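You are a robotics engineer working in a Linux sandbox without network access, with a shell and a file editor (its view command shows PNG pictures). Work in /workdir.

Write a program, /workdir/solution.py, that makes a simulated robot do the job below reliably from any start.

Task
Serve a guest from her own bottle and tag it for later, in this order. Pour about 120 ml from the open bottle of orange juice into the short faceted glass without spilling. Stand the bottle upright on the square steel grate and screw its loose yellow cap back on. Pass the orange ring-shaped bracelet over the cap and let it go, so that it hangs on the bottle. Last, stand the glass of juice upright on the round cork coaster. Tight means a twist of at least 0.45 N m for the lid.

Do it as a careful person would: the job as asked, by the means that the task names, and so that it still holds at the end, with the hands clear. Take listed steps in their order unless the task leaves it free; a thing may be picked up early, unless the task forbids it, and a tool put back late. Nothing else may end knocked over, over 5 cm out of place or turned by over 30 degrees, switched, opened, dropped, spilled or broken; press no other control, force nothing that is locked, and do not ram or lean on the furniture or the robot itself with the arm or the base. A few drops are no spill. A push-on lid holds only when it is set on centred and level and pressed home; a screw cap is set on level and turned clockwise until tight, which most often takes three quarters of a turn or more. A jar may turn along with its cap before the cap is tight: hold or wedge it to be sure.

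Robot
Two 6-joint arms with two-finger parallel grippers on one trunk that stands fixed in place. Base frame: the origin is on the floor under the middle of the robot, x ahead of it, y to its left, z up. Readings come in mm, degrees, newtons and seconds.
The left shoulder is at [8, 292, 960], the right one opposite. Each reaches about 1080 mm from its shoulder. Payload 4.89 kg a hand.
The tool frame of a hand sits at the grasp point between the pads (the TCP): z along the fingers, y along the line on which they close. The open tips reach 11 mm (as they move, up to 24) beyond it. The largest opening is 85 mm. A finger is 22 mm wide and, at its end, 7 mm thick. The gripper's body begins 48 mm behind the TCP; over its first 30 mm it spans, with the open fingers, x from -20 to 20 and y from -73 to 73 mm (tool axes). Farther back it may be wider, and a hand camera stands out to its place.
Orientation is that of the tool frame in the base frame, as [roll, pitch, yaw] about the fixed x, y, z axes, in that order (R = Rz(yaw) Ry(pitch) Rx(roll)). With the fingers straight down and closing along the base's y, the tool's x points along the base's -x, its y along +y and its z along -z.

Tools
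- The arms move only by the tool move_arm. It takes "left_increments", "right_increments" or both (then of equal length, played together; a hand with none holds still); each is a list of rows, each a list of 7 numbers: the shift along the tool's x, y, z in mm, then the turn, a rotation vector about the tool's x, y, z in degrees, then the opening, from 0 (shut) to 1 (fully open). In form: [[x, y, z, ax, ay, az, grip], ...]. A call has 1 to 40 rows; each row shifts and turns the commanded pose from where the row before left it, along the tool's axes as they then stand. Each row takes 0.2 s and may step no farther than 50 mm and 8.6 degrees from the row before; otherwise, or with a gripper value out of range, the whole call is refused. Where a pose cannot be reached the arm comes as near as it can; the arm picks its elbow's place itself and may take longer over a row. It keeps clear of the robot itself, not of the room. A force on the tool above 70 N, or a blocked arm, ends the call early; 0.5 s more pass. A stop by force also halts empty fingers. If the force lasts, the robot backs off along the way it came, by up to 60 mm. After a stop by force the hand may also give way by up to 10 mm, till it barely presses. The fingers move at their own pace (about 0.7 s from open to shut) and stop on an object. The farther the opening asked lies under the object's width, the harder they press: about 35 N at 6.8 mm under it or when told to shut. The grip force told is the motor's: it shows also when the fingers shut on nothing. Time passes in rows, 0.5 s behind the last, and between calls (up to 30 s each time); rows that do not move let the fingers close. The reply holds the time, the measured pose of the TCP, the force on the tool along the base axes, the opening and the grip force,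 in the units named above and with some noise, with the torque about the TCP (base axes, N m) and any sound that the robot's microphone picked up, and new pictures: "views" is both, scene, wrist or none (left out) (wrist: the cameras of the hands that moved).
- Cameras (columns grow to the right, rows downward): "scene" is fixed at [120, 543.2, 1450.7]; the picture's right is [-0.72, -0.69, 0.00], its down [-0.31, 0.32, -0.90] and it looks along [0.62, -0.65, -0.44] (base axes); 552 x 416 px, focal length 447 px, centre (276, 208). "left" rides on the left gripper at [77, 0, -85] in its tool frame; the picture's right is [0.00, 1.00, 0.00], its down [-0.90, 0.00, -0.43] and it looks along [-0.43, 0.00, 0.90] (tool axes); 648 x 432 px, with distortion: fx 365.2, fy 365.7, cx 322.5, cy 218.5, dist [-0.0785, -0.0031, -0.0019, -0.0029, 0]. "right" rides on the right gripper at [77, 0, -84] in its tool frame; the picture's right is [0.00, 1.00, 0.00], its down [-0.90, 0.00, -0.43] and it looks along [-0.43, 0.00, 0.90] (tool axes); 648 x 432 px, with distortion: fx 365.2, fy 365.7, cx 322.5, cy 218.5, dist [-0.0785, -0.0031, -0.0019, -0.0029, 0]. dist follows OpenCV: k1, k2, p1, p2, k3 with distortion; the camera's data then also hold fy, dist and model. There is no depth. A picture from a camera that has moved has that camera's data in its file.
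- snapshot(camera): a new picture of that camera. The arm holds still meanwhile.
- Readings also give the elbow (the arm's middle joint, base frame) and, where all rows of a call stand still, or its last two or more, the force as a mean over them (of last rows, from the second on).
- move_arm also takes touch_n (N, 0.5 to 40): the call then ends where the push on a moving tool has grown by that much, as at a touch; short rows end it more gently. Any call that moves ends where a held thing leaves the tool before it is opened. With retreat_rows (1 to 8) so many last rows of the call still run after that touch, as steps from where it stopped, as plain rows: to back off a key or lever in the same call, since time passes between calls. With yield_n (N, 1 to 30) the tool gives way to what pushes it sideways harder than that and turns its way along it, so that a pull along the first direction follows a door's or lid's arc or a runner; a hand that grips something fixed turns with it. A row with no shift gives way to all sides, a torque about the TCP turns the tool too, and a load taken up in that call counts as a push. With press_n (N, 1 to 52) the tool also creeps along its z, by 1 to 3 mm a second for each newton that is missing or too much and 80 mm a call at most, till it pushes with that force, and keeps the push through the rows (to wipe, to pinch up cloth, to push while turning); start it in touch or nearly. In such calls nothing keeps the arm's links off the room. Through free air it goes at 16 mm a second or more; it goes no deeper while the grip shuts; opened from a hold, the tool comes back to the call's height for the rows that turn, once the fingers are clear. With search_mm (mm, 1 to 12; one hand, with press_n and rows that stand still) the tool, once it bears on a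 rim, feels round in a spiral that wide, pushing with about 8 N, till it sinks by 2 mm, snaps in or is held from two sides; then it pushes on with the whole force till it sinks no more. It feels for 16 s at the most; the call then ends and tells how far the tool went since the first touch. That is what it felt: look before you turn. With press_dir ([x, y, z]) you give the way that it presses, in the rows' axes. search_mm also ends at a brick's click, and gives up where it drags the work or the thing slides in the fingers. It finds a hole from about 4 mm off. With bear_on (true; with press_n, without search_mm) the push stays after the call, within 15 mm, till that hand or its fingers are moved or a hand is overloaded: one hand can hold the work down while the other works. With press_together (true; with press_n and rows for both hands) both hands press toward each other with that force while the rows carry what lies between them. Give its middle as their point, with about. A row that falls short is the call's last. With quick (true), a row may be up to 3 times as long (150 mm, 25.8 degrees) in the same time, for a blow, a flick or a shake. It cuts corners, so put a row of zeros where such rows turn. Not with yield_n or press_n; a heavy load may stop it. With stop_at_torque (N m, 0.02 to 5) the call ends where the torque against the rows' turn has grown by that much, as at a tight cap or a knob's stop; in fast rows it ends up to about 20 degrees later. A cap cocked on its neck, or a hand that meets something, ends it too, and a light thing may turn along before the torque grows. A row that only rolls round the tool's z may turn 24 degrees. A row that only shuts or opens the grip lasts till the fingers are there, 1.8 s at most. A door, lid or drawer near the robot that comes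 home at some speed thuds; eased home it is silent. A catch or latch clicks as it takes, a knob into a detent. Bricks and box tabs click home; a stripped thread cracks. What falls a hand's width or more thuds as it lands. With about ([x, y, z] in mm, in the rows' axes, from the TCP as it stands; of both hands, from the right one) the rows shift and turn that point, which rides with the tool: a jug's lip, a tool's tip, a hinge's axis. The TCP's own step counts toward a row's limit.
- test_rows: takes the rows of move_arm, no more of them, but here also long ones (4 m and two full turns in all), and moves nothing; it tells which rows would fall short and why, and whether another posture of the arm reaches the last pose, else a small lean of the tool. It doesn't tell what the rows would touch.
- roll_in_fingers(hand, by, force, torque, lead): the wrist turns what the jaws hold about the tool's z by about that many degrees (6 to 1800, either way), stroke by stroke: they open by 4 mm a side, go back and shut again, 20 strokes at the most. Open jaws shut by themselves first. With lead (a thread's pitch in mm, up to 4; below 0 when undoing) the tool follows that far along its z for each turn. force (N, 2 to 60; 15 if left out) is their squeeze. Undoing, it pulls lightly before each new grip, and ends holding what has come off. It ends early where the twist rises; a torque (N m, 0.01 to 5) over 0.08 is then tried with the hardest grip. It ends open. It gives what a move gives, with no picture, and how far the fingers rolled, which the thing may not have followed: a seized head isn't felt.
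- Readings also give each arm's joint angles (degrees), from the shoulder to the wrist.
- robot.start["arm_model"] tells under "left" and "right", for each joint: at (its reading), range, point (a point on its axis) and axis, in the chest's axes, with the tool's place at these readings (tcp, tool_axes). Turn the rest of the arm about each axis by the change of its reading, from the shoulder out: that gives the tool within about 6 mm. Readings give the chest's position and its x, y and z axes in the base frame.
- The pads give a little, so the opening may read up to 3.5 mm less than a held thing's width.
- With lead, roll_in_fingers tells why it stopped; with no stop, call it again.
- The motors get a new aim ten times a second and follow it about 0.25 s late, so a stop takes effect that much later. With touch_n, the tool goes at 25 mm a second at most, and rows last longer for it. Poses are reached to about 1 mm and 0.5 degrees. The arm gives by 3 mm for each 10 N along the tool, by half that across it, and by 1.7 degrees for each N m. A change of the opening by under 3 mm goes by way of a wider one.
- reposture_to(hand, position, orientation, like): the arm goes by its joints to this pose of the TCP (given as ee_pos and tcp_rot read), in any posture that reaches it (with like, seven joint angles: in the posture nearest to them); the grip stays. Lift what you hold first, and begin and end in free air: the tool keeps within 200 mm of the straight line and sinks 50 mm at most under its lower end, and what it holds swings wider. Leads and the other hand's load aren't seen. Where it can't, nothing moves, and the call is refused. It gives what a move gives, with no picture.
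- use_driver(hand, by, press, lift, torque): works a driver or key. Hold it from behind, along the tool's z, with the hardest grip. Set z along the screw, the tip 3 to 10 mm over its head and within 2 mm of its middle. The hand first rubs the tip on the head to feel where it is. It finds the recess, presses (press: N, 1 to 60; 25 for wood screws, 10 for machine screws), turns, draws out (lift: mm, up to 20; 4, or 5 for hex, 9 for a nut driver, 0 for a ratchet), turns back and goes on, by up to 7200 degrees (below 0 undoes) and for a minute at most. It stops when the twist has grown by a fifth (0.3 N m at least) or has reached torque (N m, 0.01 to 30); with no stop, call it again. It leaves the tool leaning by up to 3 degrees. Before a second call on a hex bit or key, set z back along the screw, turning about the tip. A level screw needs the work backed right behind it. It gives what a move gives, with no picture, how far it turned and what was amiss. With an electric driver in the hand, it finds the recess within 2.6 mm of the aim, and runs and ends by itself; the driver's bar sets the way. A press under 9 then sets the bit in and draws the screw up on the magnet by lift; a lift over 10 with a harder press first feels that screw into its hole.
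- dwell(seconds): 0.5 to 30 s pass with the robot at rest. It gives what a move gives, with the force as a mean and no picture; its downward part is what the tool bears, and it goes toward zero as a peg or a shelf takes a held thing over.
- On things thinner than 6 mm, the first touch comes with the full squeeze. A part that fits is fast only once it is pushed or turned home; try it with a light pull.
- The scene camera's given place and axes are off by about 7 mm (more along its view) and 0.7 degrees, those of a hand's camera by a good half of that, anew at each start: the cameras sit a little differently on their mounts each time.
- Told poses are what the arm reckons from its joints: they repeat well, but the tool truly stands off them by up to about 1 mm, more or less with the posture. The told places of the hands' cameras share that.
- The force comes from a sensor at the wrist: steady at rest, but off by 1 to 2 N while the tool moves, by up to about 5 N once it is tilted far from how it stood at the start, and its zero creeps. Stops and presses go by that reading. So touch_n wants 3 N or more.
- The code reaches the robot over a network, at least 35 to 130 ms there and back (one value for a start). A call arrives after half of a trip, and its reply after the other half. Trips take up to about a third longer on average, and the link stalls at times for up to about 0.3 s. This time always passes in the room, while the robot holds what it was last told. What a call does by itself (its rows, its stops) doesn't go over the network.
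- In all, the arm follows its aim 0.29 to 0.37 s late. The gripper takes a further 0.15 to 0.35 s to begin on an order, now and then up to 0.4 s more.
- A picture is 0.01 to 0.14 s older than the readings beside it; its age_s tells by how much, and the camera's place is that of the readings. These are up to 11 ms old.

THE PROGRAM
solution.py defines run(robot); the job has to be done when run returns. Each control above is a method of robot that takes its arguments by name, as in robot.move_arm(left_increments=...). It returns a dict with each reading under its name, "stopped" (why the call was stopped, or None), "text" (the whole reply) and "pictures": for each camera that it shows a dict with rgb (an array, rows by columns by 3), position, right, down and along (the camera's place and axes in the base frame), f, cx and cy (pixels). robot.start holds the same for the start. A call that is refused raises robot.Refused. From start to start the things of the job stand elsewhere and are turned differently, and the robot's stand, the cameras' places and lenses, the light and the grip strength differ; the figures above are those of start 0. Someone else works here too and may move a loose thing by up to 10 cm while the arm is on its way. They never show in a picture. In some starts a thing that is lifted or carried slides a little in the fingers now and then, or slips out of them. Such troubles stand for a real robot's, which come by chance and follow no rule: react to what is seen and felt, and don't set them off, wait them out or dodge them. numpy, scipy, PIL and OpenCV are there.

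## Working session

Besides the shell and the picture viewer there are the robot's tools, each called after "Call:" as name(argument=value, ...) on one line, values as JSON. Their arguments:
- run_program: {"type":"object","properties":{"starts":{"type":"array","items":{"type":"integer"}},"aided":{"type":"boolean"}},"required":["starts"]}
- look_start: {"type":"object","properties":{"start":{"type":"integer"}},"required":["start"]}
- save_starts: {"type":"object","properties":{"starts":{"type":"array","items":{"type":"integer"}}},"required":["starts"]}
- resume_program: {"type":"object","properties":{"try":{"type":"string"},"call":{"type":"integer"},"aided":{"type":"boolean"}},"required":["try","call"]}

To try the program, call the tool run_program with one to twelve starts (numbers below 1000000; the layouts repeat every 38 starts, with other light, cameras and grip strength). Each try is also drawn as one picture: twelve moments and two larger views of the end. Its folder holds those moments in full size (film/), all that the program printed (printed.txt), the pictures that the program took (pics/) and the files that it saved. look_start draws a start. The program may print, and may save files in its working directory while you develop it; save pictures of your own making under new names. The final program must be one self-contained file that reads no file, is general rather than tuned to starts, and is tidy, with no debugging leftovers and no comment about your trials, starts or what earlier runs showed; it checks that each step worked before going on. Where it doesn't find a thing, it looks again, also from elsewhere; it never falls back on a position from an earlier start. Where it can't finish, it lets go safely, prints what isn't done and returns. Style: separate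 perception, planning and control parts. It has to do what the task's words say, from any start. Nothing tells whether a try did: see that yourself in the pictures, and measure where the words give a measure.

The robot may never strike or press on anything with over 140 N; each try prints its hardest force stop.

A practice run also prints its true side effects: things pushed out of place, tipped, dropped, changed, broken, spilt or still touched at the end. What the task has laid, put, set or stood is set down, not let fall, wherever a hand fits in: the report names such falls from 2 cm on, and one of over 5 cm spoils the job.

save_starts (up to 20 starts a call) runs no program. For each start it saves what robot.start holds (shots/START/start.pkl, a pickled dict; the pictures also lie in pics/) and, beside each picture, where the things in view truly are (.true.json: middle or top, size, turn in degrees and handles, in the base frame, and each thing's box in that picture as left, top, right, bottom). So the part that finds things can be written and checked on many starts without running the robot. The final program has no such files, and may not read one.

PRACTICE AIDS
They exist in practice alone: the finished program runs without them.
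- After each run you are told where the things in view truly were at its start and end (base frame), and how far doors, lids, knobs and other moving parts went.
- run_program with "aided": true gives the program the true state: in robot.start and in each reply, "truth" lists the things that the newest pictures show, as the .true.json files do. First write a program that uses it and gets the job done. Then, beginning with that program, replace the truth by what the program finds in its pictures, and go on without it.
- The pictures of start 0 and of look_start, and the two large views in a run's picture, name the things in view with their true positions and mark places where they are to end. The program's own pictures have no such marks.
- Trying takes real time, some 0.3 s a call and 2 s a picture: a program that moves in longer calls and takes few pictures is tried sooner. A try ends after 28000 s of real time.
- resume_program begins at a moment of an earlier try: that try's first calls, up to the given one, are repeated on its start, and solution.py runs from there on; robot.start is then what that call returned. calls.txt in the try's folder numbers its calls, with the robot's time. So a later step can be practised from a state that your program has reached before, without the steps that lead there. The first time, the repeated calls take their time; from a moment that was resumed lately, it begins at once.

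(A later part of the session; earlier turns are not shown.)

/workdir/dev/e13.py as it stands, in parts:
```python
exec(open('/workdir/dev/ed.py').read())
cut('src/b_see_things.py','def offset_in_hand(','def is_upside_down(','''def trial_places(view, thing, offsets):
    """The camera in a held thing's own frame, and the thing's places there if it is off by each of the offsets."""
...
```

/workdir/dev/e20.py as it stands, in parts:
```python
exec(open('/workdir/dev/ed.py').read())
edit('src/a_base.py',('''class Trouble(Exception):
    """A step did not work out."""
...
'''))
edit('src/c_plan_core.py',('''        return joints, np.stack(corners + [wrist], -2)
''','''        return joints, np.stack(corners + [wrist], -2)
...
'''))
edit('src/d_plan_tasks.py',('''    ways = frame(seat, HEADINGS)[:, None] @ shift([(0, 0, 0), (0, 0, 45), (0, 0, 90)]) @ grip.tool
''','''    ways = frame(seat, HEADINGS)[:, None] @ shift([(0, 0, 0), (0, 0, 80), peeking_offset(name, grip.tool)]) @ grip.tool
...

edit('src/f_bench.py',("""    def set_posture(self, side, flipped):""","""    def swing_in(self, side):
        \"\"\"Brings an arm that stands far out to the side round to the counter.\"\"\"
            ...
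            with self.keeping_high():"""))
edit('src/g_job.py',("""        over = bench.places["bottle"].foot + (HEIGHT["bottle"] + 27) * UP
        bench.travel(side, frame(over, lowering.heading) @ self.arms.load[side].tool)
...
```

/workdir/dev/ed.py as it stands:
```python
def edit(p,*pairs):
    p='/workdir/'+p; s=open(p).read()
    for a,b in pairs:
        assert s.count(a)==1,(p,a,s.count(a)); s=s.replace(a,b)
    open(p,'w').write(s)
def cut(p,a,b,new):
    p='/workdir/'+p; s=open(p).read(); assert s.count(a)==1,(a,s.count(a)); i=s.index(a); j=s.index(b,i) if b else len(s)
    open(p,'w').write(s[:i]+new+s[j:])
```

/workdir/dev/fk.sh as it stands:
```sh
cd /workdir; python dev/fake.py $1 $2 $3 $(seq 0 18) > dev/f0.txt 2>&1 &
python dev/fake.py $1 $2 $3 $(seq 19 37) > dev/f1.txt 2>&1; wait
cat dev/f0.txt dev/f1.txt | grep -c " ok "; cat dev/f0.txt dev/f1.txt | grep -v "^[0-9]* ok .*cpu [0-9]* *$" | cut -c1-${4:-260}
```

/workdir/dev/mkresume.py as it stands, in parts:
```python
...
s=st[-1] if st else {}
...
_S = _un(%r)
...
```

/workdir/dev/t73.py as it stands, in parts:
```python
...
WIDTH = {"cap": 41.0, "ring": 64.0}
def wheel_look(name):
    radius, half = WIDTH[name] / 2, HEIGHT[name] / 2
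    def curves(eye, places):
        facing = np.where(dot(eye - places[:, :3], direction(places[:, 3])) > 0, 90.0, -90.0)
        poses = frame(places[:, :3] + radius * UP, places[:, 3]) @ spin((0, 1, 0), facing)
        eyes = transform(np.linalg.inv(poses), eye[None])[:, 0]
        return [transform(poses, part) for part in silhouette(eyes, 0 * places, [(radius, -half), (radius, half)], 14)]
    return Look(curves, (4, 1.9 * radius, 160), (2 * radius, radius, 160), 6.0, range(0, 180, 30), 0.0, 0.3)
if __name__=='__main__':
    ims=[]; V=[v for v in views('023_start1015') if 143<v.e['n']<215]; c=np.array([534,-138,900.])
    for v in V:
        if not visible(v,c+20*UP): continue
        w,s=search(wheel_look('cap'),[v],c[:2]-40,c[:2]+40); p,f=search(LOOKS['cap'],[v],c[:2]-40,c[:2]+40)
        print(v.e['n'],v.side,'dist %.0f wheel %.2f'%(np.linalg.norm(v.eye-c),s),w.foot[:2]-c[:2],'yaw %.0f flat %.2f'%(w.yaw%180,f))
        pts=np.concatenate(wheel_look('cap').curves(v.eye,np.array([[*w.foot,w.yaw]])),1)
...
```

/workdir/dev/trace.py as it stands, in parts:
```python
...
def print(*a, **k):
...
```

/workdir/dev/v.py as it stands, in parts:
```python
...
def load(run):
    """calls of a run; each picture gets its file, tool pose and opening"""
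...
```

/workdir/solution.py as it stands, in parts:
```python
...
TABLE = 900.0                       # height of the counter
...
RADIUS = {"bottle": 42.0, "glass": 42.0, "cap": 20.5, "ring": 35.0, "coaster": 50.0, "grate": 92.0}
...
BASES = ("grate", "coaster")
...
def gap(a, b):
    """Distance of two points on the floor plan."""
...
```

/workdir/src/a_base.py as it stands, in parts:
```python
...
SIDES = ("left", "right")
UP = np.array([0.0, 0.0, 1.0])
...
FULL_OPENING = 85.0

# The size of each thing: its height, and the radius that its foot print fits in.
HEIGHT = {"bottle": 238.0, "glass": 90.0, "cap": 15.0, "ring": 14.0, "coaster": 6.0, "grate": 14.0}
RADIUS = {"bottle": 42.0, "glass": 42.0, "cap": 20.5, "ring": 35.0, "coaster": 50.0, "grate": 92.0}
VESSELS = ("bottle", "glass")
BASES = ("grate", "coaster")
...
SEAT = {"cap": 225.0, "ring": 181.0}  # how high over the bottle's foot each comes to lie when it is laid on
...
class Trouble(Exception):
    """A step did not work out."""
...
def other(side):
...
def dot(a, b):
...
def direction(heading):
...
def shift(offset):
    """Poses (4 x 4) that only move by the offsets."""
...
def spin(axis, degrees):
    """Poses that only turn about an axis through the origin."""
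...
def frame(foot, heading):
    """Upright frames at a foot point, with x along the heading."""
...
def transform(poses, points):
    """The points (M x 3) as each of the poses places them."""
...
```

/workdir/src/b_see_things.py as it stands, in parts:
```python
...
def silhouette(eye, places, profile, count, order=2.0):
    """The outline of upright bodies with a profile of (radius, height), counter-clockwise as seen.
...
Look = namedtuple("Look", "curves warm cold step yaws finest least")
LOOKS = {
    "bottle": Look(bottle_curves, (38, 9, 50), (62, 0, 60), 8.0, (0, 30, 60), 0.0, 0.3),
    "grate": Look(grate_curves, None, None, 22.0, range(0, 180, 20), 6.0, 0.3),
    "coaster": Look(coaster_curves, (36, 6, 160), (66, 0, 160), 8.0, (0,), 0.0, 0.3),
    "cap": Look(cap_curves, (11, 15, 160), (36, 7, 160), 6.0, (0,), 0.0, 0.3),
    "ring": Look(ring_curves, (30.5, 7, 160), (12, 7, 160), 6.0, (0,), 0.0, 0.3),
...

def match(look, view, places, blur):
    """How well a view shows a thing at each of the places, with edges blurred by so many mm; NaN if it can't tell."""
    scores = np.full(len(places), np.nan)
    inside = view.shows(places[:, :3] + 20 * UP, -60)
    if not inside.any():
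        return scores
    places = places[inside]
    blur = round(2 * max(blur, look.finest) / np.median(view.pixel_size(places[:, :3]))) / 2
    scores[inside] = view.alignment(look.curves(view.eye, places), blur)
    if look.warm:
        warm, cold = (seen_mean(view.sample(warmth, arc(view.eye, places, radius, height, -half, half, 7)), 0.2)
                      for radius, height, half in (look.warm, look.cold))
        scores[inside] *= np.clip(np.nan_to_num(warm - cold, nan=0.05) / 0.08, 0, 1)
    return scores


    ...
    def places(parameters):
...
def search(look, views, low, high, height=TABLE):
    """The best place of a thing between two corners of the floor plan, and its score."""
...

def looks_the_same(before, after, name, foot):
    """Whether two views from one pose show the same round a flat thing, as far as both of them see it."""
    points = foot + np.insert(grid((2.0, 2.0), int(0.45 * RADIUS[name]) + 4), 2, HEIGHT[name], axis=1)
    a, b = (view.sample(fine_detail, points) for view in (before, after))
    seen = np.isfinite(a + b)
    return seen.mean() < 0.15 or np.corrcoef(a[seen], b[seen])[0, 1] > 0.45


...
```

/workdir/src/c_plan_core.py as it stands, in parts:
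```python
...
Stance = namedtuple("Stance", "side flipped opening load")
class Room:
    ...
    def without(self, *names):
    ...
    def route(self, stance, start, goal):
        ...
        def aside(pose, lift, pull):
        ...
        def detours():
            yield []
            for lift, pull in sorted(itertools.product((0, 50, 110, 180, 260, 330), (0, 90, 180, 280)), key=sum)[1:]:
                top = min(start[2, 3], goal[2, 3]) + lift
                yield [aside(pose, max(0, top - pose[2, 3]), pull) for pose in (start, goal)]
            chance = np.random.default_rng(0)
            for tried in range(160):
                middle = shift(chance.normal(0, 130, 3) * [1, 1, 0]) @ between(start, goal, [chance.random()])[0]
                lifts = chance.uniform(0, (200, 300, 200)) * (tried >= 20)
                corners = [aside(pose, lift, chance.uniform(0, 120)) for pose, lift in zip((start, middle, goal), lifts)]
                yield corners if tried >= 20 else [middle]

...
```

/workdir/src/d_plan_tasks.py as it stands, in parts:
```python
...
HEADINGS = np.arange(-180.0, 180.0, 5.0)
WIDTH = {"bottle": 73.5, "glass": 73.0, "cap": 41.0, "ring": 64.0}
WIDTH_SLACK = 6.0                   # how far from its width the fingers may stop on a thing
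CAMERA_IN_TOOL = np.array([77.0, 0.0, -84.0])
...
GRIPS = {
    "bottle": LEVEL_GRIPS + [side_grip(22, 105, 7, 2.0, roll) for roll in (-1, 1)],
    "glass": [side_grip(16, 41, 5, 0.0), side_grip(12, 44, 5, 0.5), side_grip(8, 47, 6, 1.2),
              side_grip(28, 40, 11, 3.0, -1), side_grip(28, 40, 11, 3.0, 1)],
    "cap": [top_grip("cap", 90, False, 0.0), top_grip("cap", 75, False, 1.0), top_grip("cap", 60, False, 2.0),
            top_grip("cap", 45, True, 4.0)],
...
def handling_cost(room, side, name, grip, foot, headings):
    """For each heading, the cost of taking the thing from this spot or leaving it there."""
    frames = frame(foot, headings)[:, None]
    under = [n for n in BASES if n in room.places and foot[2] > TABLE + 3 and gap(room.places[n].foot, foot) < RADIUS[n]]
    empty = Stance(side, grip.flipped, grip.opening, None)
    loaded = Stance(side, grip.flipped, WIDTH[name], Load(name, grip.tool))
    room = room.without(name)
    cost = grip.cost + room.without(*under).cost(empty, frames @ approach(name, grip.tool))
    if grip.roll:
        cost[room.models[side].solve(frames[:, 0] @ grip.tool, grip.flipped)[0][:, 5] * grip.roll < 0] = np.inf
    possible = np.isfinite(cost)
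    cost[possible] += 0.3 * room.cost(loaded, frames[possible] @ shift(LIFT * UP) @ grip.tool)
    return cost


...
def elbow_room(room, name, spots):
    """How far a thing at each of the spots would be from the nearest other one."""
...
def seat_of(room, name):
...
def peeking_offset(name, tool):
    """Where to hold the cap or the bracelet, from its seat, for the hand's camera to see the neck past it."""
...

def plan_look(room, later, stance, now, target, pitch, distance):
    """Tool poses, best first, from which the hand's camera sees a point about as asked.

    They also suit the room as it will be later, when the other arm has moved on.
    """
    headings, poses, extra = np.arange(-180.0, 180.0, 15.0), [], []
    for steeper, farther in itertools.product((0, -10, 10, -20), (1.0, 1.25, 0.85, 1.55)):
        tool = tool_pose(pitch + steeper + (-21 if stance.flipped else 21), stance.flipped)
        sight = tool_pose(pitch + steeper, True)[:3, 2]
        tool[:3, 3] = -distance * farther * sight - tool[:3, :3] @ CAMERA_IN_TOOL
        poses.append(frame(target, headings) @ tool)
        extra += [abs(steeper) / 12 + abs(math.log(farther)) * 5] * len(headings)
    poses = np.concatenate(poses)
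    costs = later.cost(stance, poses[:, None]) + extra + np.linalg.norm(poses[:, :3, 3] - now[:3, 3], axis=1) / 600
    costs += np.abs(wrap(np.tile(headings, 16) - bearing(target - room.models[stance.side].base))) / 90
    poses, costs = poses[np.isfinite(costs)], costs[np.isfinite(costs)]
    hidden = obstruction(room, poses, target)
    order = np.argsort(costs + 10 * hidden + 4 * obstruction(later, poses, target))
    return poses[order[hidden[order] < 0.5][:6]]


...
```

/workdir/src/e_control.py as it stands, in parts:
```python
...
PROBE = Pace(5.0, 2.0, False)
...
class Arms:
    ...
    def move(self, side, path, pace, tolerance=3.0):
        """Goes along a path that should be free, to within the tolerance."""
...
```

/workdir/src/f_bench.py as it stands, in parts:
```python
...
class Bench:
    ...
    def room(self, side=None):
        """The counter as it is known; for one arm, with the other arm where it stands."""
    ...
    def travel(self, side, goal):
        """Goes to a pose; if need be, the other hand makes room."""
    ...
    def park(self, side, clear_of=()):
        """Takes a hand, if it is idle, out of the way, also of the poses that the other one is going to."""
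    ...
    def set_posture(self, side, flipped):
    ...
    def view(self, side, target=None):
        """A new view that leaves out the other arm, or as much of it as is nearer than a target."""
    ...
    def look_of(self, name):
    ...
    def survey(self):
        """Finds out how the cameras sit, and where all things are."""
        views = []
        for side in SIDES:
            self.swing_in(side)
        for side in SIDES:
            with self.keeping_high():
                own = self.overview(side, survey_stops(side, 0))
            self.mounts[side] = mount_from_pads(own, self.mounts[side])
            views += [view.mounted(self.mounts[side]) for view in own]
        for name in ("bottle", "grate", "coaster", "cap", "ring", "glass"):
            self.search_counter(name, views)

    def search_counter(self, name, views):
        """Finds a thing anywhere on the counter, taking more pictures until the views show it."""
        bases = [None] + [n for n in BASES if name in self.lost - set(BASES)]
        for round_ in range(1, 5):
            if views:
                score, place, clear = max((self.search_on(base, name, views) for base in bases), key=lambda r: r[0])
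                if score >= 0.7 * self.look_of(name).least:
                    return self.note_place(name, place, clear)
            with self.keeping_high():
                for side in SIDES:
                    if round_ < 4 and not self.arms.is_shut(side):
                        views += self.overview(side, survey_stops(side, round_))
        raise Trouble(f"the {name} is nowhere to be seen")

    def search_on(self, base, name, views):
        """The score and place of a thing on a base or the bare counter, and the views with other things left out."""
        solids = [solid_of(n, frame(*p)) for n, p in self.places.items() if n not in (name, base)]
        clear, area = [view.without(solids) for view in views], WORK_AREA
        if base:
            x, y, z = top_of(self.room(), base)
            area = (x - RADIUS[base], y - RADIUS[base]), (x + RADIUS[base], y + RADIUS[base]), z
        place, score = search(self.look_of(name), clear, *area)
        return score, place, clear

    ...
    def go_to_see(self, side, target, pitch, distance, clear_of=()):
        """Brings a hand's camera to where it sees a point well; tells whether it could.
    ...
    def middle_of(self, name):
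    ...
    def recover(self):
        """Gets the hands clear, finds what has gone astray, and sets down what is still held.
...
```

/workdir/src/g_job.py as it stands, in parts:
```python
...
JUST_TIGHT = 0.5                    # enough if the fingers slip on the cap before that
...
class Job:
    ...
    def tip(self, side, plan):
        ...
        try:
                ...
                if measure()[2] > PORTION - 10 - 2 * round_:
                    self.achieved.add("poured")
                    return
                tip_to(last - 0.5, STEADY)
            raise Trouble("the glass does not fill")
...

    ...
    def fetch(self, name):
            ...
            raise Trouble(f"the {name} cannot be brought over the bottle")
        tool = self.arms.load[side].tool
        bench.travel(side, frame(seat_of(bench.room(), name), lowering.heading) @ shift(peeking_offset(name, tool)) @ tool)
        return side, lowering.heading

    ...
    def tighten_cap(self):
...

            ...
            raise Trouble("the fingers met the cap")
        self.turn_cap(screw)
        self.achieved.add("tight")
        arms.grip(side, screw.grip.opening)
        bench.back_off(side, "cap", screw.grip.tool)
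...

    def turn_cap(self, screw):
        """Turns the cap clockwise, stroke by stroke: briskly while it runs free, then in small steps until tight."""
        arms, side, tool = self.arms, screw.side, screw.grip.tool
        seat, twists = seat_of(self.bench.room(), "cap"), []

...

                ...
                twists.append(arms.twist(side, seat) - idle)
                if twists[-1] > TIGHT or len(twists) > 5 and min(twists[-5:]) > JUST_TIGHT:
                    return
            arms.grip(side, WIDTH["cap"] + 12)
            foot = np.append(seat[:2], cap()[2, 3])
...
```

```bash
cd /workdir && cat dev/mkresume.py && cat > dev/e21.py <<'E'
exec(open('/workdir/dev/ed.py').read())
edit('src/d_plan_tasks.py',('''WIDTH = {"bottle": 73.5, "glass": 73.0, "cap": 41.0, "ring": 64.0}
''',''),
('''def plan_look(room''','''def plan_toppling(room, name, wheel):
    """The hand and its way by which an open finger strokes over a flat thing that stands on its edge."""
    options = []
    for side, grip, turn, sense in itertools.product(SIDES, GRIPS[name], (-105, -90, -75, 75, 90, 105), (-1, 1)):
        base, tool = frame(wheel.foot, wheel.yaw + turn), grip.tool.copy()
        tool[:3, 3] = (WIDTH[name] - 2) * UP
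        way = base @ shift([(0, 0, 60), (0, 0, 0), (0, 62 * sense, 0), (0, 62 * sense, 60)]) @ tool
        landing = transform(base, np.array([[0, sense * (WIDTH[name] + HEIGHT[name]) / 2, 0]]))[0]
        cost = grip.cost + abs(abs(turn) - 90) / 10 + max(0.0, 4 - elbow_room(room, name, landing) / 10)
        options.append((cost + room.without(name).cost(Stance(side, False, FULL_OPENING, None), way[None])[0], side, way))
    cost, side, way = min(options, key=lambda option: option[0])
    return (side, way) if np.isfinite(cost) else (None, None)


def plan_look(room'''))
edit('src/a_base.py',('''# The size of each thing: its height, and the radius that its foot print fits in.
''','''# The size of each thing: its height, the radius that its foot print fits in, and its width where it is held.
'''),('''VESSELS = (''','''WIDTH = {"bottle": 73.5, "glass": 73.0, "cap": 41.0, "ring": 64.0}
VESSELS = ('''))
edit('src/b_see_things.py',('''def match(look''','''def wheel_look(name):
    """The look of the cap or the bracelet when it stands on its edge, with its axis along the yaw."""
    radius, half = WIDTH[name] / 2, HEIGHT[name] / 2

    def curves(eye, places):
        facing = np.where(dot(eye - places[:, :3], direction(places[:, 3])) > 0, 90.0, -90.0)
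        poses = frame(places[:, :3] + radius * UP, places[:, 3]) @ spin((0, 1, 0), facing)
        eyes = transform(np.linalg.inv(poses), eye[None])[:, 0]
        return [transform(poses, part) for part in silhouette(eyes, 0 * places, [(radius, -half), (radius, half)], 14)]

    return Look(curves, (4, 1.9 * radius, 160), (2 * radius, radius, 160), 6.0, range(0, 180, 30), 0.0, 0.45)


def match(look'''),
('''def looks_the_same(''','''def find_wheel(name, view, foot):
    """Where a steep view shows the cap or the bracelet standing on its edge, near a point; None if it doesn't."""
    (wheel, standing), (_, lying) = (search(look, [view], foot[:2] - 60, foot[:2] + 60, foot[2])
                                     for look in (wheel_look(name), LOOKS[name]))
    return wheel if standing > max(wheel_look(name).least, 1.15 * lying) else None


def looks_the_same('''))
edit('src/f_bench.py',('''        place, score = search(self.look_of(name), clear, *area)
''','''        looks = [self.look_of(name)] + [wheel_look(name) for _ in {name} & self.lost & SEAT.keys()]
        place, score = max((search(look, clear, *area) for look in looks), key=lambda result: result[1])
'''),('''        self.search_counter(name, views)

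    def is_on_bottle''','''        self.search_counter(name, views)
        if name in SEAT:
            self.lay_flat(side, name)

    def lay_flat(self, side, name):
        """Has a hand look closely at the cap or the bracelet, and tips it over if it stands on its edge."""
        self.set_posture(side, False)
        if not self.go_to_see(side, self.middle_of(name), 75.0, 230.0):
            return
        if wheel := find_wheel(name, self.view(side), self.places[name].foot):
            self.lost.add(name)
            side, way = plan_toppling(self.room(), name, wheel)
            if side:
                self.set_posture(side, False)
                self.park(other(side), clear_of=way)
                self.arms.command[side] = FULL_OPENING
                self.travel(side, way[0])
                self.arms.move(side, way[1:], PROBE)
            raise Trouble(f"the {name} stood on its edge")

    def is_on_bottle'''))
E
python dev/e21.py; cat >> dev/fake_extra.py <<'E'
def find_wheel(name,view,foot): return None
E
python - <<'E'
import pickle
L=pickle.load(open('/workdir/runs/023_start1015/log.pkl','rb')); n=-1
for e in L:
    if e['call']=='note':
        if e.get('what')=='state': print('state',e['step'],e['n'])
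        continue
    n+=1
    if 140<=n<=150: print(n,e['call'],e['tags'][-4:],str(e['r'].get('stopped'))[:50])
E
```

```text
"""python dev/mkresume.py RUN CALL : writes dev/resume.py, which restores the job's state noted at (or last before) that call"""
import sys,pickle,base64,numpy as np
run,call=sys.argv[1],int(sys.argv[2])
L=pickle.load(open(f'/workdir/runs/{run}/log.pkl','rb'))
st=[e for e in L if e.get('what')=='state' and e['n']<=call]
def plain(x):
    if isinstance(x,np.ndarray): return {'_a':x.tolist()}
    if isinstance(x,np.generic): return x.item()
    if isinstance(x,dict): return {k:plain(v) for k,v in x.items()}
    if isinstance(x,(list,tuple,set)): return [plain(v) for v in x]
    return x
s=st[-1] if st else {}
if len(sys.argv)>3: exec(open(sys.argv[3]).read())
S=dict(start={k:L[0]['r'][k] for k in ('arm_model','chest position')},state=s)
open('/workdir/dev/resume.py','w').write('''
def _un(x):
    if isinstance(x, dict): return np.array(x['_a']) if '_a' in x else {k: _un(v) for k, v in x.items()}
    return [_un(v) for v in x] if isinstance(x, list) else x
_S = _un(%r)
def _binit(b, robot):
    s = _S['state']; robot.start = {**robot.start, **_S['start']}
    b.arms = Arms(robot); b.mounts = s['mounts']; b.places = {k: Place(*v) for k, v in s['places'].items()}
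    b.lost = set(s.get('lost', ())); b.floor = TABLE; b.juice = s['juice']; b.latest = {}
    b.arms.command = s['command']; b.arms.load = {k: v and Load(*v) for k, v in s['load'].items()}
    for k, v in _EXTRA.items(): setattr(b, k, v)
_EXTRA = {}
Bench.__init__ = _binit
_jinit = Job.__init__
def _jinit2(j, robot):
    _jinit(j, robot); j.achieved = set(_S['state']['achieved'])
    if _S['state'].get('shaken'): j.bench.recover()
Job.__init__ = _jinit2
'''%plain(S))
print('state of call',s.get('n'),s.get('step'))
state pour 24
state stand_bottle 118
state set_cap_on 128
140 move_arm ['move', 'follow', 'send', '_call'] None
141 snapshot ['g', 'follow_slide:cap', 'view', 'picture'] None
142 move_arm ['move', 'follow', 'send', '_call'] stopped in row 11 (right hand): the held thing lef
143 dwell ['work', 'recover', 'wait', '_call'] None
144 move_arm ['free_hands', 'grip', 'send', '_call'] None
145 move_arm ['free_hands', 'grip', 'send', '_call'] None
146 move_arm ['move', 'follow', 'send', '_call'] None
147 snapshot ['recover:cap', 'find:cap', 'view', 'picture'] None
148 move_arm ['move', 'follow', 'send', '_call'] None
149 snapshot ['recover:cap', 'find:cap', 'view', 'picture'] None
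150 move_arm ['move', 'follow', 'send', '_call'] None
state set_cap_on 176
state set_cap_on 224
state set_cap_on 271
state leave 311
```

```bash
cd /workdir && cat > dev/st.py <<'E'
s['lost']=['cap']; s['shaken']=True; s['command']={'left':85.,'right':0.}
E
python dev/mkresume.py 023_start1015 128 dev/st.py && python dev/build.py spy trace resume && cat dev/build.py
```

```text
state of call 128 set_cap_on
2506 lines
import sys,glob
extra=sys.argv[1:]
parts=sorted(glob.glob('/workdir/src/*.py'))
s=''.join(open(p).read() for p in parts)+''.join(open(f'/workdir/dev/{e}.py').read() for e in extra)
open('/workdir/solution.py','w').write(s)
compile(s,'solution.py','exec'); print(len(s.splitlines()),'lines')
```

Call:
resume_program(try="023_start1015", call=143, aided=true)

```text
start 1015: the program ran to its end; ended at 215 s after 15 calls; force stops 0; side effects: none; picture: runs/024_start1015/film.png
truly, at the start (base frame, mm): orange juice bottle middle [1016.0, -121.0, 1016.0], turned 79.0 degrees; faceted glass middle [896.0, 123.0, 945.0], turned -4.0 degrees; drip tray grate middle [593.0, 126.0, 907.0], turned 165.0 degrees; guest bracelet middle [536.0, -380.0, 907.0], turned 104.0 degrees; coaster middle [775.0, 290.0, 903.0], turned -177.0 degrees
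truly, at the end (base frame, mm): orange juice bottle middle [593.0, 130.0, 1030.0], turned 133.0 degrees; faceted glass middle [896.0, 123.0, 945.0], turned -4.0 degrees; drip tray grate middle [593.0, 126.0, 907.0], turned 165.0 degrees; guest bracelet middle [536.0, -380.0, 907.0], turned 104.0 degrees; coaster middle [775.0, 290.0, 903.0], turned -177.0 degrees; lid middle [506.0, -143.0, 907.0], turned -34.0 degrees
 186 #7 found cap [ 535.4 -137.9  900. ] err [1.4 0.1] TILT 90
  File "solution.py", line 2382, in run
  File "solution.py", line 2345, in run
  File "solution.py", line 2505, in _jinit2
  File "solution.py", line 2042, in recover
  File "solution.py", line 1756, in find
  File "solution.py", line 1772, in lay_flat
calls 16 pics 3 wall 70 cpu 5 sim 215.0
```

```bash
cd /workdir && python - <<'E'
exec(open('/workdir/dev/ed.py').read())
edit('dev/mkresume.py',("""    if _S['state'].get('shaken'): j.bench.recover()
""","""    for _ in range(3 if _S['state'].get('shaken') else 0):
        try: j.bench.recover(); break
        except Trouble as t: print('Setback:', t)
"""))
E
python dev/mkresume.py 023_start1015 128 dev/st.py && python dev/build.py spy trace resume
```

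```text
state of call 128 set_cap_on
2508 lines
```

Call:
resume_program(try="023_start1015", call=143, aided=true)

```text
start 1015: the program ran to its end; ended at 457 s after 125 calls; force stops 0; side effects: none; picture: runs/025_start1015/film.png
truly, at the start (base frame, mm): orange juice bottle middle [1016.0, -121.0, 1016.0], turned 79.0 degrees; faceted glass middle [896.0, 123.0, 945.0], turned -4.0 degrees; drip tray grate middle [593.0, 126.0, 907.0], turned 165.0 degrees; guest bracelet middle [536.0, -380.0, 907.0], turned 104.0 degrees; coaster middle [775.0, 290.0, 903.0], turned -177.0 degrees
truly, at the end (base frame, mm): orange juice bottle middle [592.0, 131.0, 1030.0], turned 132.0 degrees; faceted glass middle [777.0, 293.0, 951.0], turned 14.0 degrees; drip tray grate middle [593.0, 126.0, 907.0], turned 165.0 degrees; guest bracelet middle [592.0, 133.0, 1102.0], turned 174.0 degrees; coaster middle [776.0, 290.0, 903.0], turned -177.0 degrees; lid middle [592.0, 131.0, 1143.0], turned -103.0 degrees
 186 #7 found cap [ 536.6 -138.   900. ] err [2.6 0. ] TILT 90
Setback: the cap stood on its edge
 224 #22 found cap [ 509.9 -134.8  900. ] err [3.9 1.2] TILT 180
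 237 #27 spot l cap off 2.8 err [ 1.7 -0.5] TILT 180 
 240 #29 spot l cap off 0.5 err [ 1.4 -0.9] TILT 180 
 247 #34 hold cap true-believed [-1.7  1.5 -0. ] tilt 180/0  SLID?
 434 #113 hold glass true-believed [ 3.9 -0.1  2.8] tilt 1/0  SLID?
 446 #119 ===== leave juice 124
calls 126 pics 34 wall 603 cpu 18 sim 457.1
```

```bash
cd /workdir && python - <<'E'
exec(open('/workdir/dev/ed.py').read())
edit('src/f_bench.py',('''        looks = [self.look_of(name)] + [wheel_look(name) for _ in {name} & self.lost & SEAT.keys()]
''','''        looks = [LOOKS[name], wheel_look(name)] if name in SEAT and name in self.lost else [self.look_of(name)]
'''))
E
python dev/build.py && cat > dev/lint.py <<'E'
import ast,re,collections
s=open('/workdir/solution.py').read(); t=ast.parse(s)
for i,l in enumerate(s.splitlines(),1):
    if len(l)>120: print('long',i,len(l),l.strip()[:70])
    if l!=l.rstrip(): print('trailing',i)
used=collections.Counter([n.id for n in ast.walk(t) if isinstance(n,ast.Name) and isinstance(n.ctx,ast.Load)]+[n.attr for n in ast.walk(t) if isinstance(n,ast.Attribute) and isinstance(n.ctx,ast.Load)])
defs=[n.name for n in ast.walk(t) if isinstance(n,(ast.FunctionDef,ast.ClassDef))]+[x.id for n in t.body if isinstance(n,ast.Assign) for x in n.targets if isinstance(x,ast.Name)]
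defs+=[a.asname or a.name for n in t.body if isinstance(n,(ast.Import,ast.ImportFrom)) for a in n.names]+[n.attr for n in ast.walk(t) if isinstance(n,ast.Attribute) and isinstance(n.ctx,ast.Store)]
print('unused',sorted({d for d in defs if not used[d]}))
import builtins
for f in ast.walk(t):
    if isinstance(f,ast.FunctionDef):
        loads={n.id for n in ast.walk(f) if isinstance(n,ast.Name) and isinstance(n.ctx,ast.Load)}
        st={n.id for n in ast.walk(f) if isinstance(n,ast.Name) and isinstance(n.ctx,ast.Store)}|{a.arg for a in f.args.args}
        if st-loads-{'_','self'}: print('local unused',f.name,st-loads-{'_','self'})
allst={n.id for n in ast.walk(t) if isinstance(n,ast.Name) and isinstance(n.ctx,ast.Store)}|{a.arg for n in ast.walk(t) if isinstance(n,ast.arguments) for a in n.args+[x for x in (n.vararg,n.kwarg) if x]}|set(defs)|set(dir(builtins))|{h.name for h in ast.walk(t) if isinstance(h,ast.ExceptHandler)}
print('undefined',{n.id for n in ast.walk(t) if isinstance(n,ast.Name)}-allst)
L=s.splitlines()
for n in t.body[1:]:
    if isinstance(n,(ast.FunctionDef,ast.ClassDef)):
        e=n.end_lineno
        if e<len(L) and not (L[e]=='' and L[e+1]=='' and L[e+2]!=''): print('blank lines after',n.name,e)
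E
python dev/lint.py
```

```text
2349 lines
long 946 121 corners = [aside(pose, lift, chance.uniform(0, 120)) for pose, lift in
long 1025 121 under = [n for n in BASES if n in room.places and foot[2] > TABLE + 3 
long 1319 122 options.append((cost + room.without(name).cost(Stance(side, False, FUL
long 2167 123 bench.travel(side, frame(seat_of(bench.room(), name), lowering.heading
unused ['__init__', 'run']
local unused grate_curves {'eye'}
undefined set()
blank lines after tip_reach 134
blank lines after solid_of 699
blank lines after Room 965
blank lines after flipping_pose 1395
blank lines after Arms 1548
blank lines after Bench 2046
```

```bash
cd /workdir && python - <<'E'
exec(open('/workdir/dev/ed.py').read())
edit('dev/build.py',("s=''.join(open(p).read() for p in parts)+","s='\\n\\n\\n'.join(open(p).read().strip('\\n') for p in parts)+'\\n'+"))
edit('src/c_plan_core.py',('''                corners = [aside(pose, lift, chance.uniform(0, 120)) for pose, lift in zip((start, middle, goal), lifts)]
''','''                corners = [aside(pose, up, chance.uniform(0, 120)) for pose, up in zip((start, middle, goal), lifts)]
'''))
edit('src/d_plan_tasks.py',('''    under = [n for n in BASES if n in room.places and foot[2] > TABLE + 3 and gap(room.places[n].foot, foot) < RADIUS[n]]
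''','''    under = [n for n, p in room.places.items() if n in BASES and foot[2] > TABLE + 3 and gap(p.foot, foot) < RADIUS[n]]
'''),('''        options.append((cost + room.without(name).cost(Stance(side, False, FULL_OPENING, None), way[None])[0], side, way))
''','''        cost += room.without(name).cost(Stance(side, False, FULL_OPENING, None), way[None])[0]
        options.append((cost, side, way))
'''))
edit('src/g_job.py',('''        tool = self.arms.load[side].tool
        bench.travel(side, frame(seat_of(bench.room(), name), lowering.heading) @ shift(peeking_offset(name, tool)) @ tool)
''','''        seat, tool = frame(seat_of(bench.room(), name), lowering.heading), self.arms.load[side].tool
        bench.travel(side, seat @ shift(peeking_offset(name, tool)) @ tool)
'''))
E
python dev/build.py && python dev/lint.py && grep -n "print(\|open(\|truth\|import " solution.py && bash dev/fk.sh 2 1 1
```

```text
2354 lines
unused ['__init__', 'run']
local unused grate_curves {'eye'}
undefined set()
7:import contextlib
8:import copy
9:import itertools
10:import math
11:from collections import namedtuple
13:import cv2
14:import numpy as np
15:from scipy.spatial import ConvexHull
16:from scipy.spatial.distance import cdist
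17:from scipy.spatial.transform import Rotation
2333:                print(f"Setback: {trouble}.")
2346:                    print(f"While letting go: {trouble}.")
2354:        print(f"Not done: {words}.")
38
0 ok ml 124 t 306 calls 122 cpu 10 ['push coaster'] 
1 ok ml 124 t 378 calls 158 cpu 14 ['push cap'] 
2 ok ml 124 t 338 calls 134 cpu 21 ['drop ring'] ['Setback: the right arm was the held thing left the tool.']
3 ok ml 124 t 364 calls 145 cpu 16 ['push coaster', 'drop cap'] ['Setback: the right arm was the held thing left the tool.']
4 ok ml 124 t 372 calls 153 cpu 15 ['push glass', 'drop ring'] ['Setback: the right arm was the held thing left the tool.']
5 ok ml 124 t 326 calls 128 cpu 6 ['push coaster'] 
6 ok ml 124 t 320 calls 126 cpu 6 ['push ring'] 
7 ok ml 124 t 389 calls 153 cpu 7 ['push cap', 'drop ring'] ['Setback: the right arm was the held thing left the tool.']
8 ok ml 124 t 361 calls 147 cpu 7 ['push bottle', 'drop cap'] ['Setback: the right arm was the held thing left the tool.']
9 ok ml 124 t 323 calls 131 cpu 6 ['push ring'] 
10 ok ml 124 t 311 calls 125 cpu 5 ['push coaster'] 
11 ok ml 124 t 325 calls 126 cpu 9 ['push glass'] 
12 ok ml 124 t 329 calls 130 cpu 5 ['push glass'] 
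13 ok ml 124 t 342 calls 137 cpu 8 ['push cap', 'drop ring'] ['Setback: the left arm was the held thing left the tool.']
14 ok ml 124 t 300 calls 120 cpu 5 ['push coaster'] 
15 ok ml 124 t 359 calls 144 cpu 8 ['push glass', 'hidden glass 0.4', 'hidden glass 0.4'] 
16 ok ml 124 t 292 calls 120 cpu 5 ['push coaster'] 
18 ok ml 124 t 311 calls 128 cpu 5 ['push glass'] 
19 ok ml 124 t 402 calls 154 cpu 14 ['push glass', 'drop cap', 'upside'] ['Setback: the left arm was the held thing left the tool.']
20 ok ml 124 t 339 calls 136 cpu 12 ['push coaster', 'drop ring'] ['Setback: the right arm was the held thing left the tool.']
21 ok ml 124 t 344 calls 136 cpu 13 ['push cap'] 
22 ok ml 124 t 349 calls 137 cpu 14 ['push glass', 'drop cap'] ['Setback: the right arm was the held thing left the tool.']
23 ok ml 124 t 389 calls 151 cpu 17 ['push glass', 'drop cap', 'upside'] ['Setback: the left arm was the held thing left the tool.']
24 ok ml 124 t 333 calls 135 cpu 9 ['push cap', 'drop ring'] ['Setback: the right arm was the held thing left the tool.']
25 ok ml 124 t 358 calls 143 cpu 7 ['push cap', 'drop ring'] ['Setback: the right arm was the held thing left the tool.']
26 ok ml 124 t 297 calls 121 cpu 5 ['push glass'] 
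28 ok ml 124 t 336 calls 135 cpu 6 ['push glass', 'drop ring'] ['Setback: the left arm was the held thing left the tool.']
29 ok ml 124 t 385 calls 150 cpu 8 ['push bottle', 'drop ring'] ['Setback: the right arm was the held thing left the tool.']
30 ok ml 124 t 331 calls 133 cpu 6 ['push glass'] 
31 ok ml 124 t 363 calls 145 cpu 7 ['push cap', 'drop cap', 'upside'] ['Setback: the right arm was the held thing left the tool.']
32 ok ml 124 t 365 calls 145 cpu 7 ['push glass', 'drop cap', 'upside'] ['Setback: the right arm was the held thing left the tool.']
33 ok ml 124 t 365 calls 146 cpu 7 ['push cap', 'drop cap', 'upside'] ['Setback: the right arm was the held thing left the tool.']
34 ok ml 124 t 345 calls 141 cpu 7 ['drop ring'] ['Setback: the right arm was the held thing left the tool.']
35 ok ml 124 t 353 calls 143 cpu 7 ['drop ring', 'push coaster'] ['Setback: the right arm was the held thing left the tool.']
36 ok ml 124 t 321 calls 125 cpu 5 ['push glass'] 
37 ok ml 124 t 313 calls 126 cpu 5 ['push cap'] 
```

```bash
cd /workdir && python - <<'E'
exec(open('/workdir/dev/ed.py').read())
edit('src/g_job.py',('''                    self.achieved.add("poured")
''','''                    self.achieved.add("poured")
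                    print(f"The glass holds about {bench.juice:.0f} ml.")
'''),('''        self.turn_cap(screw)
        self.achieved.add("tight")
''','''        twist = self.turn_cap(screw)
        self.achieved.add("tight")
        print(f"The cap is tightened with {twist:.2f} N m.")
'''),('''        """Turns the cap clockwise, stroke by stroke: briskly while it runs free, then in small steps until tight."""
''','''        """Turns the cap clockwise, stroke by stroke, until it is tight; gives the twist that it took.

        It goes briskly while the cap runs free, then in small steps.
        """
'''),('''min(twists[-5:]) > JUST_TIGHT:
                    return
''','''min(twists[-5:]) > JUST_TIGHT:
                    return twists[-1]
'''))
E
python dev/build.py && python dev/lint.py && python dev/fake.py 0 0 0 3 && cp solution.py dev/final_v1.py
```

```text
2359 lines
unused ['__init__', 'run']
local unused grate_curves {'eye'}
undefined set()
3 ok ml 124 t 321 calls 128 cpu 5  ['The glass holds about 124 ml.', 'The cap is tightened with 0.69 N m.']
```

Call:
run_program(starts=[2000,2001,2002,2003,2004,2005,2006,2007,2008,2009,2010,2011])

```text
start 2000: the program ran to its end; ended at 307 s after 216 calls; force stops 0; side effects: none; picture: runs/026_start2000/film.png
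truly, at the start (base frame, mm): orange juice bottle middle [992.0, -199.0, 1016.0], turned -137.0 degrees; faceted glass middle [921.0, 43.0, 945.0], turned 145.0 degrees; drip tray grate middle [439.0, 3.0, 907.0], turned 10.0 degrees; guest bracelet middle [653.0, -304.0, 907.0], turned -98.0 degrees; coaster middle [779.0, 314.0, 903.0], turned 1.0 degrees; lid middle [600.0, -89.0, 907.0], turned -90.0 degrees
truly, at the end (base frame, mm): orange juice bottle middle [438.0, 5.0, 1030.0], turned -139.0 degrees; faceted glass middle [781.0, 313.0, 951.0], turned 160.0 degrees; drip tray grate middle [439.0, 3.0, 907.0], turned 10.0 degrees; guest bracelet middle [436.0, 3.0, 1101.0], turned -57.0 degrees; coaster middle [779.0, 314.0, 903.0], turned 1.0 degrees; lid middle [438.0, 5.0, 1143.0], turned 27.0 degrees
The glass holds about 123 ml.
The cap is tightened with 0.77 N m.

start 2001: the program ran to its end; ended at 372 s after 247 calls; force stops 0; side effects: none; picture: runs/026_start2001/film.png
truly, at the start (base frame, mm): orange juice bottle middle [811.0, -33.0, 1016.0], turned 18.0 degrees; faceted glass middle [976.0, 58.0, 945.0], turned 127.0 degrees; drip tray grate middle [594.0, 10.0, 907.0], turned -90.0 degrees; guest bracelet middle [786.0, -314.0, 907.0], turned -156.0 degrees; coaster middle [584.0, 287.0, 903.0], turned -1.0 degrees; lid middle [564.0, -100.0, 907.0], turned -90.0 degrees
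truly, at the end (base frame, mm): orange juice bottle middle [592.0, 13.0, 1030.0], turned 40.0 degrees; faceted glass middle [587.0, 287.0, 951.0], turned 146.0 degrees; drip tray grate middle [594.0, 10.0, 907.0], turned -90.0 degrees; guest bracelet middle [594.0, 11.0, 1102.0], turned 54.0 degrees; coaster middle [584.0, 287.0, 903.0], turned 0.0 degrees; lid middle [592.0, 13.0, 1143.0], turned -58.0 degrees
The glass holds about 125 ml.
The cap is tightened with 0.74 N m.
Setback: the right arm was stopped in row 17 (right hand): the held thing left the tool; the commanded pose is now the measured one.

start 2002: the program ran to its end; ended at 312 s after 219 calls; force stops 0; side effects: none; picture: runs/026_start2002/film.png
truly, at the start (base frame, mm): orange juice bottle middle [811.0, -454.0, 1016.0], turned -154.0 degrees; faceted glass middle [946.0, 5.0, 945.0], turned 53.0 degrees; drip tray grate middle [647.0, -183.0, 907.0], turned -52.0 degrees; guest bracelet middle [596.0, -336.0, 907.0], turned -179.0 degrees; coaster middle [655.0, 0.0, 903.0], turned 34.0 degrees
truly, at the end (base frame, mm): orange juice bottle middle [647.0, -187.0, 1030.0], turned -147.0 degrees; faceted glass middle [655.0, -4.0, 951.0], turned 44.0 degrees; drip tray grate middle [647.0, -183.0, 907.0], turned -52.0 degrees; guest bracelet middle [648.0, -187.0, 1102.0], turned 171.0 degrees; coaster middle [655.0, 0.0, 903.0], turned 34.0 degrees; lid middle [647.0, -187.0, 1143.0], turned 22.0 degrees
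The glass holds about 124 ml.
The cap is tightened with 0.71 N m.

start 2003: the program ran to its end; ended at 376 s after 257 calls; force stops 0; side effects: none; picture: runs/026_start2003/film.png
truly, at the start (base frame, mm): orange juice bottle middle [1016.0, -121.0, 1016.0], turned 79.0 degrees; faceted glass middle [896.0, 123.0, 945.0], turned -4.0 degrees; drip tray grate middle [593.0, 126.0, 907.0], turned 165.0 degrees; guest bracelet middle [536.0, -380.0, 907.0], turned 104.0 degrees; coaster middle [775.0, 290.0, 903.0], turned -177.0 degrees; lid middle [607.0, -100.0, 907.0], turned -90.0 degrees
truly, at the end (base frame, mm): orange juice bottle middle [593.0, 127.0, 1030.0], turned 131.0 degrees; faceted glass middle [775.0, 288.0, 951.0], turned 12.0 degrees; drip tray grate middle [593.0, 126.0, 907.0], turned 165.0 degrees; guest bracelet middle [592.0, 129.0, 1100.0], turned -166.0 degrees; coaster middle [775.0, 290.0, 903.0], turned -177.0 degrees; lid middle [593.0, 127.0, 1143.0], turned 25.0 degrees
The glass holds about 125 ml.
Setback: the right arm was stopped in row 10 (right hand): the held thing left the tool; the commanded pose is now the measured one.
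The cap is tightened with 0.70 N m.
Setback: the right arm was stopped in row 13 (right hand): the held thing left the tool; the commanded pose is now the measured one.

start 2004: the program ran to its end; ended at 333 s after 231 calls; force stops 0; side effects: none; picture: runs/026_start2004/film.png
truly, at the start (base frame, mm): orange juice bottle middle [994.0, -37.0, 1016.0], turned -112.0 degrees; faceted glass middle [859.0, 224.0, 945.0], turned 18.0 degrees; drip tray grate middle [653.0, 183.0, 907.0], turned 91.0 degrees; guest bracelet middle [475.0, -262.0, 907.0], turned -81.0 degrees; coaster middle [438.0, 272.0, 903.0], turned -104.0 degrees; lid middle [600.0, 18.0, 907.0], turned -90.0 degrees
truly, at the end (base frame, mm): orange juice bottle middle [649.0, 179.0, 1030.0], turned -122.0 degrees; faceted glass middle [433.0, 267.0, 951.0], turned 59.0 degrees; drip tray grate middle [653.0, 183.0, 907.0], turned 91.0 degrees; guest bracelet middle [649.0, 176.0, 1100.0], turned -61.0 degrees; coaster middle [438.0, 272.0, 903.0], turned -104.0 degrees; lid middle [649.0, 179.0, 1143.0], turned 26.0 degrees
The glass holds about 115 ml.
The cap is tightened with 0.63 N m.

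start 2005: the program ran to its end; ended at 399 s after 251 calls; force stops 0; side effects: wristband tipped; picture: runs/026_start2005/film.png
truly, at the start (base frame, mm): orange juice bottle middle [928.0, -68.0, 1016.0], turned -64.0 degrees; faceted glass middle [1078.0, 271.0, 945.0], turned 148.0 degrees; drip tray grate middle [879.0, 177.0, 907.0], turned -140.0 degrees; guest bracelet middle [1005.0, -305.0, 907.0], turned 23.0 degrees; coaster middle [621.0, 171.0, 903.0], turned -42.0 degrees
truly, at the end (base frame, mm): orange juice bottle middle [879.0, 175.0, 1030.0], turned 22.0 degrees; faceted glass middle [619.0, 168.0, 951.0], turned 133.0 degrees; drip tray grate middle [879.0, 177.0, 907.0], turned -140.0 degrees; guest bracelet middle [880.0, 176.0, 1101.0], turned -73.0 degrees; coaster middle [621.0, 171.0, 903.0], turned -42.0 degrees; lid middle [879.0, 175.0, 1143.0], turned 34.0 degrees
truly, parts that move: lane six cup carrier slides from 0 (shut) to 607 (open) mm: 0 at the start, 0 to 0 on the way, 0 at the end; lane five cup carrier slides from 0 (shut) to 567 (open) mm: 0 at the start, 0 to 0 on the way, 0 at the end
The glass holds about 120 ml.
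The cap is tightened with 0.67 N m.
Setback: the right arm was stopped in row 23 (right hand): the held thing left the tool; the commanded pose is now the measured one.

start 2006: the program ran to its end; ended at 438 s after 330 calls; force stops 0; side effects: none; picture: runs/026_start2006/film.png
truly, at the start (base frame, mm): orange juice bottle middle [966.0, -384.0, 1016.0], turned 143.0 degrees; faceted glass middle [1021.0, 109.0, 945.0], turned 52.0 degrees; drip tray grate middle [730.0, -106.0, 907.0], turned -90.0 degrees; guest bracelet middle [566.0, -215.0, 907.0], turned 138.0 degrees; coaster middle [849.0, 223.0, 903.0], turned 59.0 degrees
truly, at the end (base frame, mm): orange juice bottle middle [732.0, -104.0, 1030.0], turned -147.0 degrees; faceted glass middle [848.0, 223.0, 951.0], turned 52.0 degrees; drip tray grate middle [730.0, -106.0, 907.0], turned -90.0 degrees; guest bracelet middle [732.0, -104.0, 1102.0], turned 172.0 degrees; coaster middle [849.0, 223.0, 903.0], turned 59.0 degrees
Setback: the bottle sits badly in the fingers.
The glass holds about 118 ml.
The cap is tightened with 0.62 N m.

start 2007: the program ran to its end; ended at 96 s after 57 calls; force stops 0; side effects: none; picture: runs/026_start2007/film.png
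truly, at the start (base frame, mm): orange juice bottle middle [837.0, 147.0, 1016.0], turned 159.0 degrees; faceted glass middle [1001.0, 121.0, 945.0], turned -165.0 degrees; drip tray grate middle [529.0, 45.0, 907.0], turned 94.0 degrees; guest bracelet middle [833.0, -379.0, 907.0], turned -8.0 degrees; coaster middle [823.0, 283.0, 903.0], turned 65.0 degrees
truly, at the end (base frame, mm): orange juice bottle middle [837.0, 147.0, 1016.0], turned 159.0 degrees; faceted glass middle [1001.0, 121.0, 945.0], turned -165.0 degrees; drip tray grate middle [529.0, 45.0, 907.0], turned 94.0 degrees; guest bracelet middle [833.0, -379.0, 907.0], turned -8.0 degrees; coaster middle [823.0, 283.0, 903.0], turned 65.0 degrees
Setback: 'Grasp' object has no attribute 'grasp'.
Setback: 'Grasp' object has no attribute 'grasp'.
Setback: 'Grasp' object has no attribute 'grasp'.
Setback: 'Grasp' object has no attribute 'grasp'.
Setback: 'Grasp' object has no attribute 'grasp'.
Setback: 'Grasp' object has no attribute 'grasp'.
Setback: 'Grasp' object has no attribute 'grasp'.
Setback: 'Grasp' object has no attribute 'grasp'.
Setback: 'Grasp' object has no attribute 'grasp'.
Setback: 'Grasp' object has no attribute 'grasp'.
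Setback: 'Grasp' object has no attribute 'grasp'.
Not done: pour the juice.
Not done: stand the bottle on the grate.
Not done: set the cap on.
Not done: screw the cap tight.
Not done: hang the bracelet on the bottle.
Not done: stand the glass on the coaster.

start 2008: the program ran to its end; ended at 337 s after 232 calls; force stops 0; side effects: none; picture: runs/026_start2008/film.png
truly, at the start (base frame, mm): orange juice bottle middle [987.0, -93.0, 1016.0], turned -75.0 degrees; faceted glass middle [917.0, 133.0, 945.0], turned -46.0 degrees; drip tray grate middle [647.0, -107.0, 907.0], turned 5.0 degrees; guest bracelet middle [936.0, -305.0, 907.0], turned 8.0 degrees; coaster middle [746.0, 237.0, 903.0], turned 8.0 degrees
truly, at the end (base frame, mm): orange juice bottle middle [645.0, -105.0, 1030.0], turned -64.0 degrees; faceted glass middle [747.0, 235.0, 951.0], turned -64.0 degrees; drip tray grate middle [647.0, -107.0, 907.0], turned 5.0 degrees; guest bracelet middle [643.0, -105.0, 1102.0], turned 12.0 degrees; coaster middle [746.0, 237.0, 903.0], turned 8.0 degrees; lid middle [645.0, -105.0, 1143.0], turned -124.0 degrees
The glass holds about 114 ml.
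The cap is tightened with 0.64 N m.
Setback: the right arm was stopped in row 11 (right hand): the held thing left the tool; the commanded pose is now the measured one.

start 2009: the program ran to its end; ended at 354 s after 234 calls; force stops 0; side effects: none; picture: runs/026_start2009/film.png
truly, at the start (base frame, mm): orange juice bottle middle [827.0, 29.0, 1016.0], turned -72.0 degrees; faceted glass middle [936.0, 192.0, 945.0], turned -151.0 degrees; drip tray grate middle [610.0, -33.0, 907.0], turned 141.0 degrees; guest bracelet middle [811.0, -367.0, 907.0], turned -138.0 degrees; coaster middle [1069.0, 243.0, 903.0], turned -78.0 degrees
truly, at the end (base frame, mm): orange juice bottle middle [610.0, -30.0, 1030.0], turned -59.0 degrees; faceted glass middle [1058.0, 242.0, 951.0], turned -146.0 degrees; drip tray grate middle [610.0, -33.0, 907.0], turned 141.0 degrees; guest bracelet middle [610.0, -32.0, 1102.0], turned -12.0 degrees; coaster middle [1072.0, 243.0, 903.0], turned -78.0 degrees; lid middle [610.0, -30.0, 1143.0], turned 3.0 degrees
truly, parts that move: lane six cup carrier slides from 0 (shut) to 607 (open) mm: 0 at the start, 0 to 0 on the way, 0 at the end
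The glass holds about 118 ml.
Setback: the right arm was stopped in row 23 (right hand): the held thing left the tool; the commanded pose is now the measured one.
The cap is tightened with 0.64 N m.

start 2010: the program ran to its end; ended at 314 s after 213 calls; force stops 0; side effects: none; picture: runs/026_start2010/film.png
truly, at the start (base frame, mm): orange juice bottle middle [1053.0, -217.0, 1016.0], turned 7.0 degrees; faceted glass middle [835.0, 39.0, 945.0], turned 30.0 degrees; drip tray grate middle [680.0, -7.0, 907.0], turned -90.0 degrees; guest bracelet middle [873.0, -187.0, 907.0], turned 0.0 degrees; coaster middle [532.0, 150.0, 903.0], turned 26.0 degrees; lid middle [650.0, -117.0, 907.0], turned -90.0 degrees
truly, at the end (base frame, mm): orange juice bottle middle [682.0, -6.0, 1030.0], turned 39.0 degrees; faceted glass middle [533.0, 148.0, 951.0], turned 65.0 degrees; drip tray grate middle [680.0, -7.0, 907.0], turned -90.0 degrees; guest bracelet middle [682.0, -9.0, 1102.0], turned -5.0 degrees; coaster middle [532.0, 150.0, 903.0], turned 26.0 degrees
The glass holds about 117 ml.
The cap is tightened with 0.72 N m.

start 2011: the program ran to its end; ended at 337 s after 219 calls; force stops 0; side effects: none; picture: runs/026_start2011/film.png
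truly, at the start (base frame, mm): orange juice bottle middle [812.0, -113.0, 1016.0], turned -79.0 degrees; faceted glass middle [921.0, 82.0, 945.0], turned -139.0 degrees; drip tray grate middle [617.0, 144.0, 907.0], turned -164.0 degrees; guest bracelet middle [787.0, -355.0, 907.0], turned 126.0 degrees; coaster middle [820.0, 336.0, 903.0], turned 115.0 degrees; lid middle [651.0, -50.0, 907.0], turned -90.0 degrees
truly, at the end (base frame, mm): orange juice bottle middle [613.0, 145.0, 1030.0], turned -49.0 degrees; faceted glass middle [819.0, 335.0, 951.0], turned -108.0 degrees; drip tray grate middle [617.0, 144.0, 907.0], turned -164.0 degrees; guest bracelet middle [613.0, 145.0, 1102.0], turned -159.0 degrees; coaster middle [820.0, 336.0, 903.0], turned 115.0 degrees; lid middle [613.0, 145.0, 1143.0], turned 24.0 degrees
The glass holds about 118 ml.
The cap is tightened with 0.67 N m.
```

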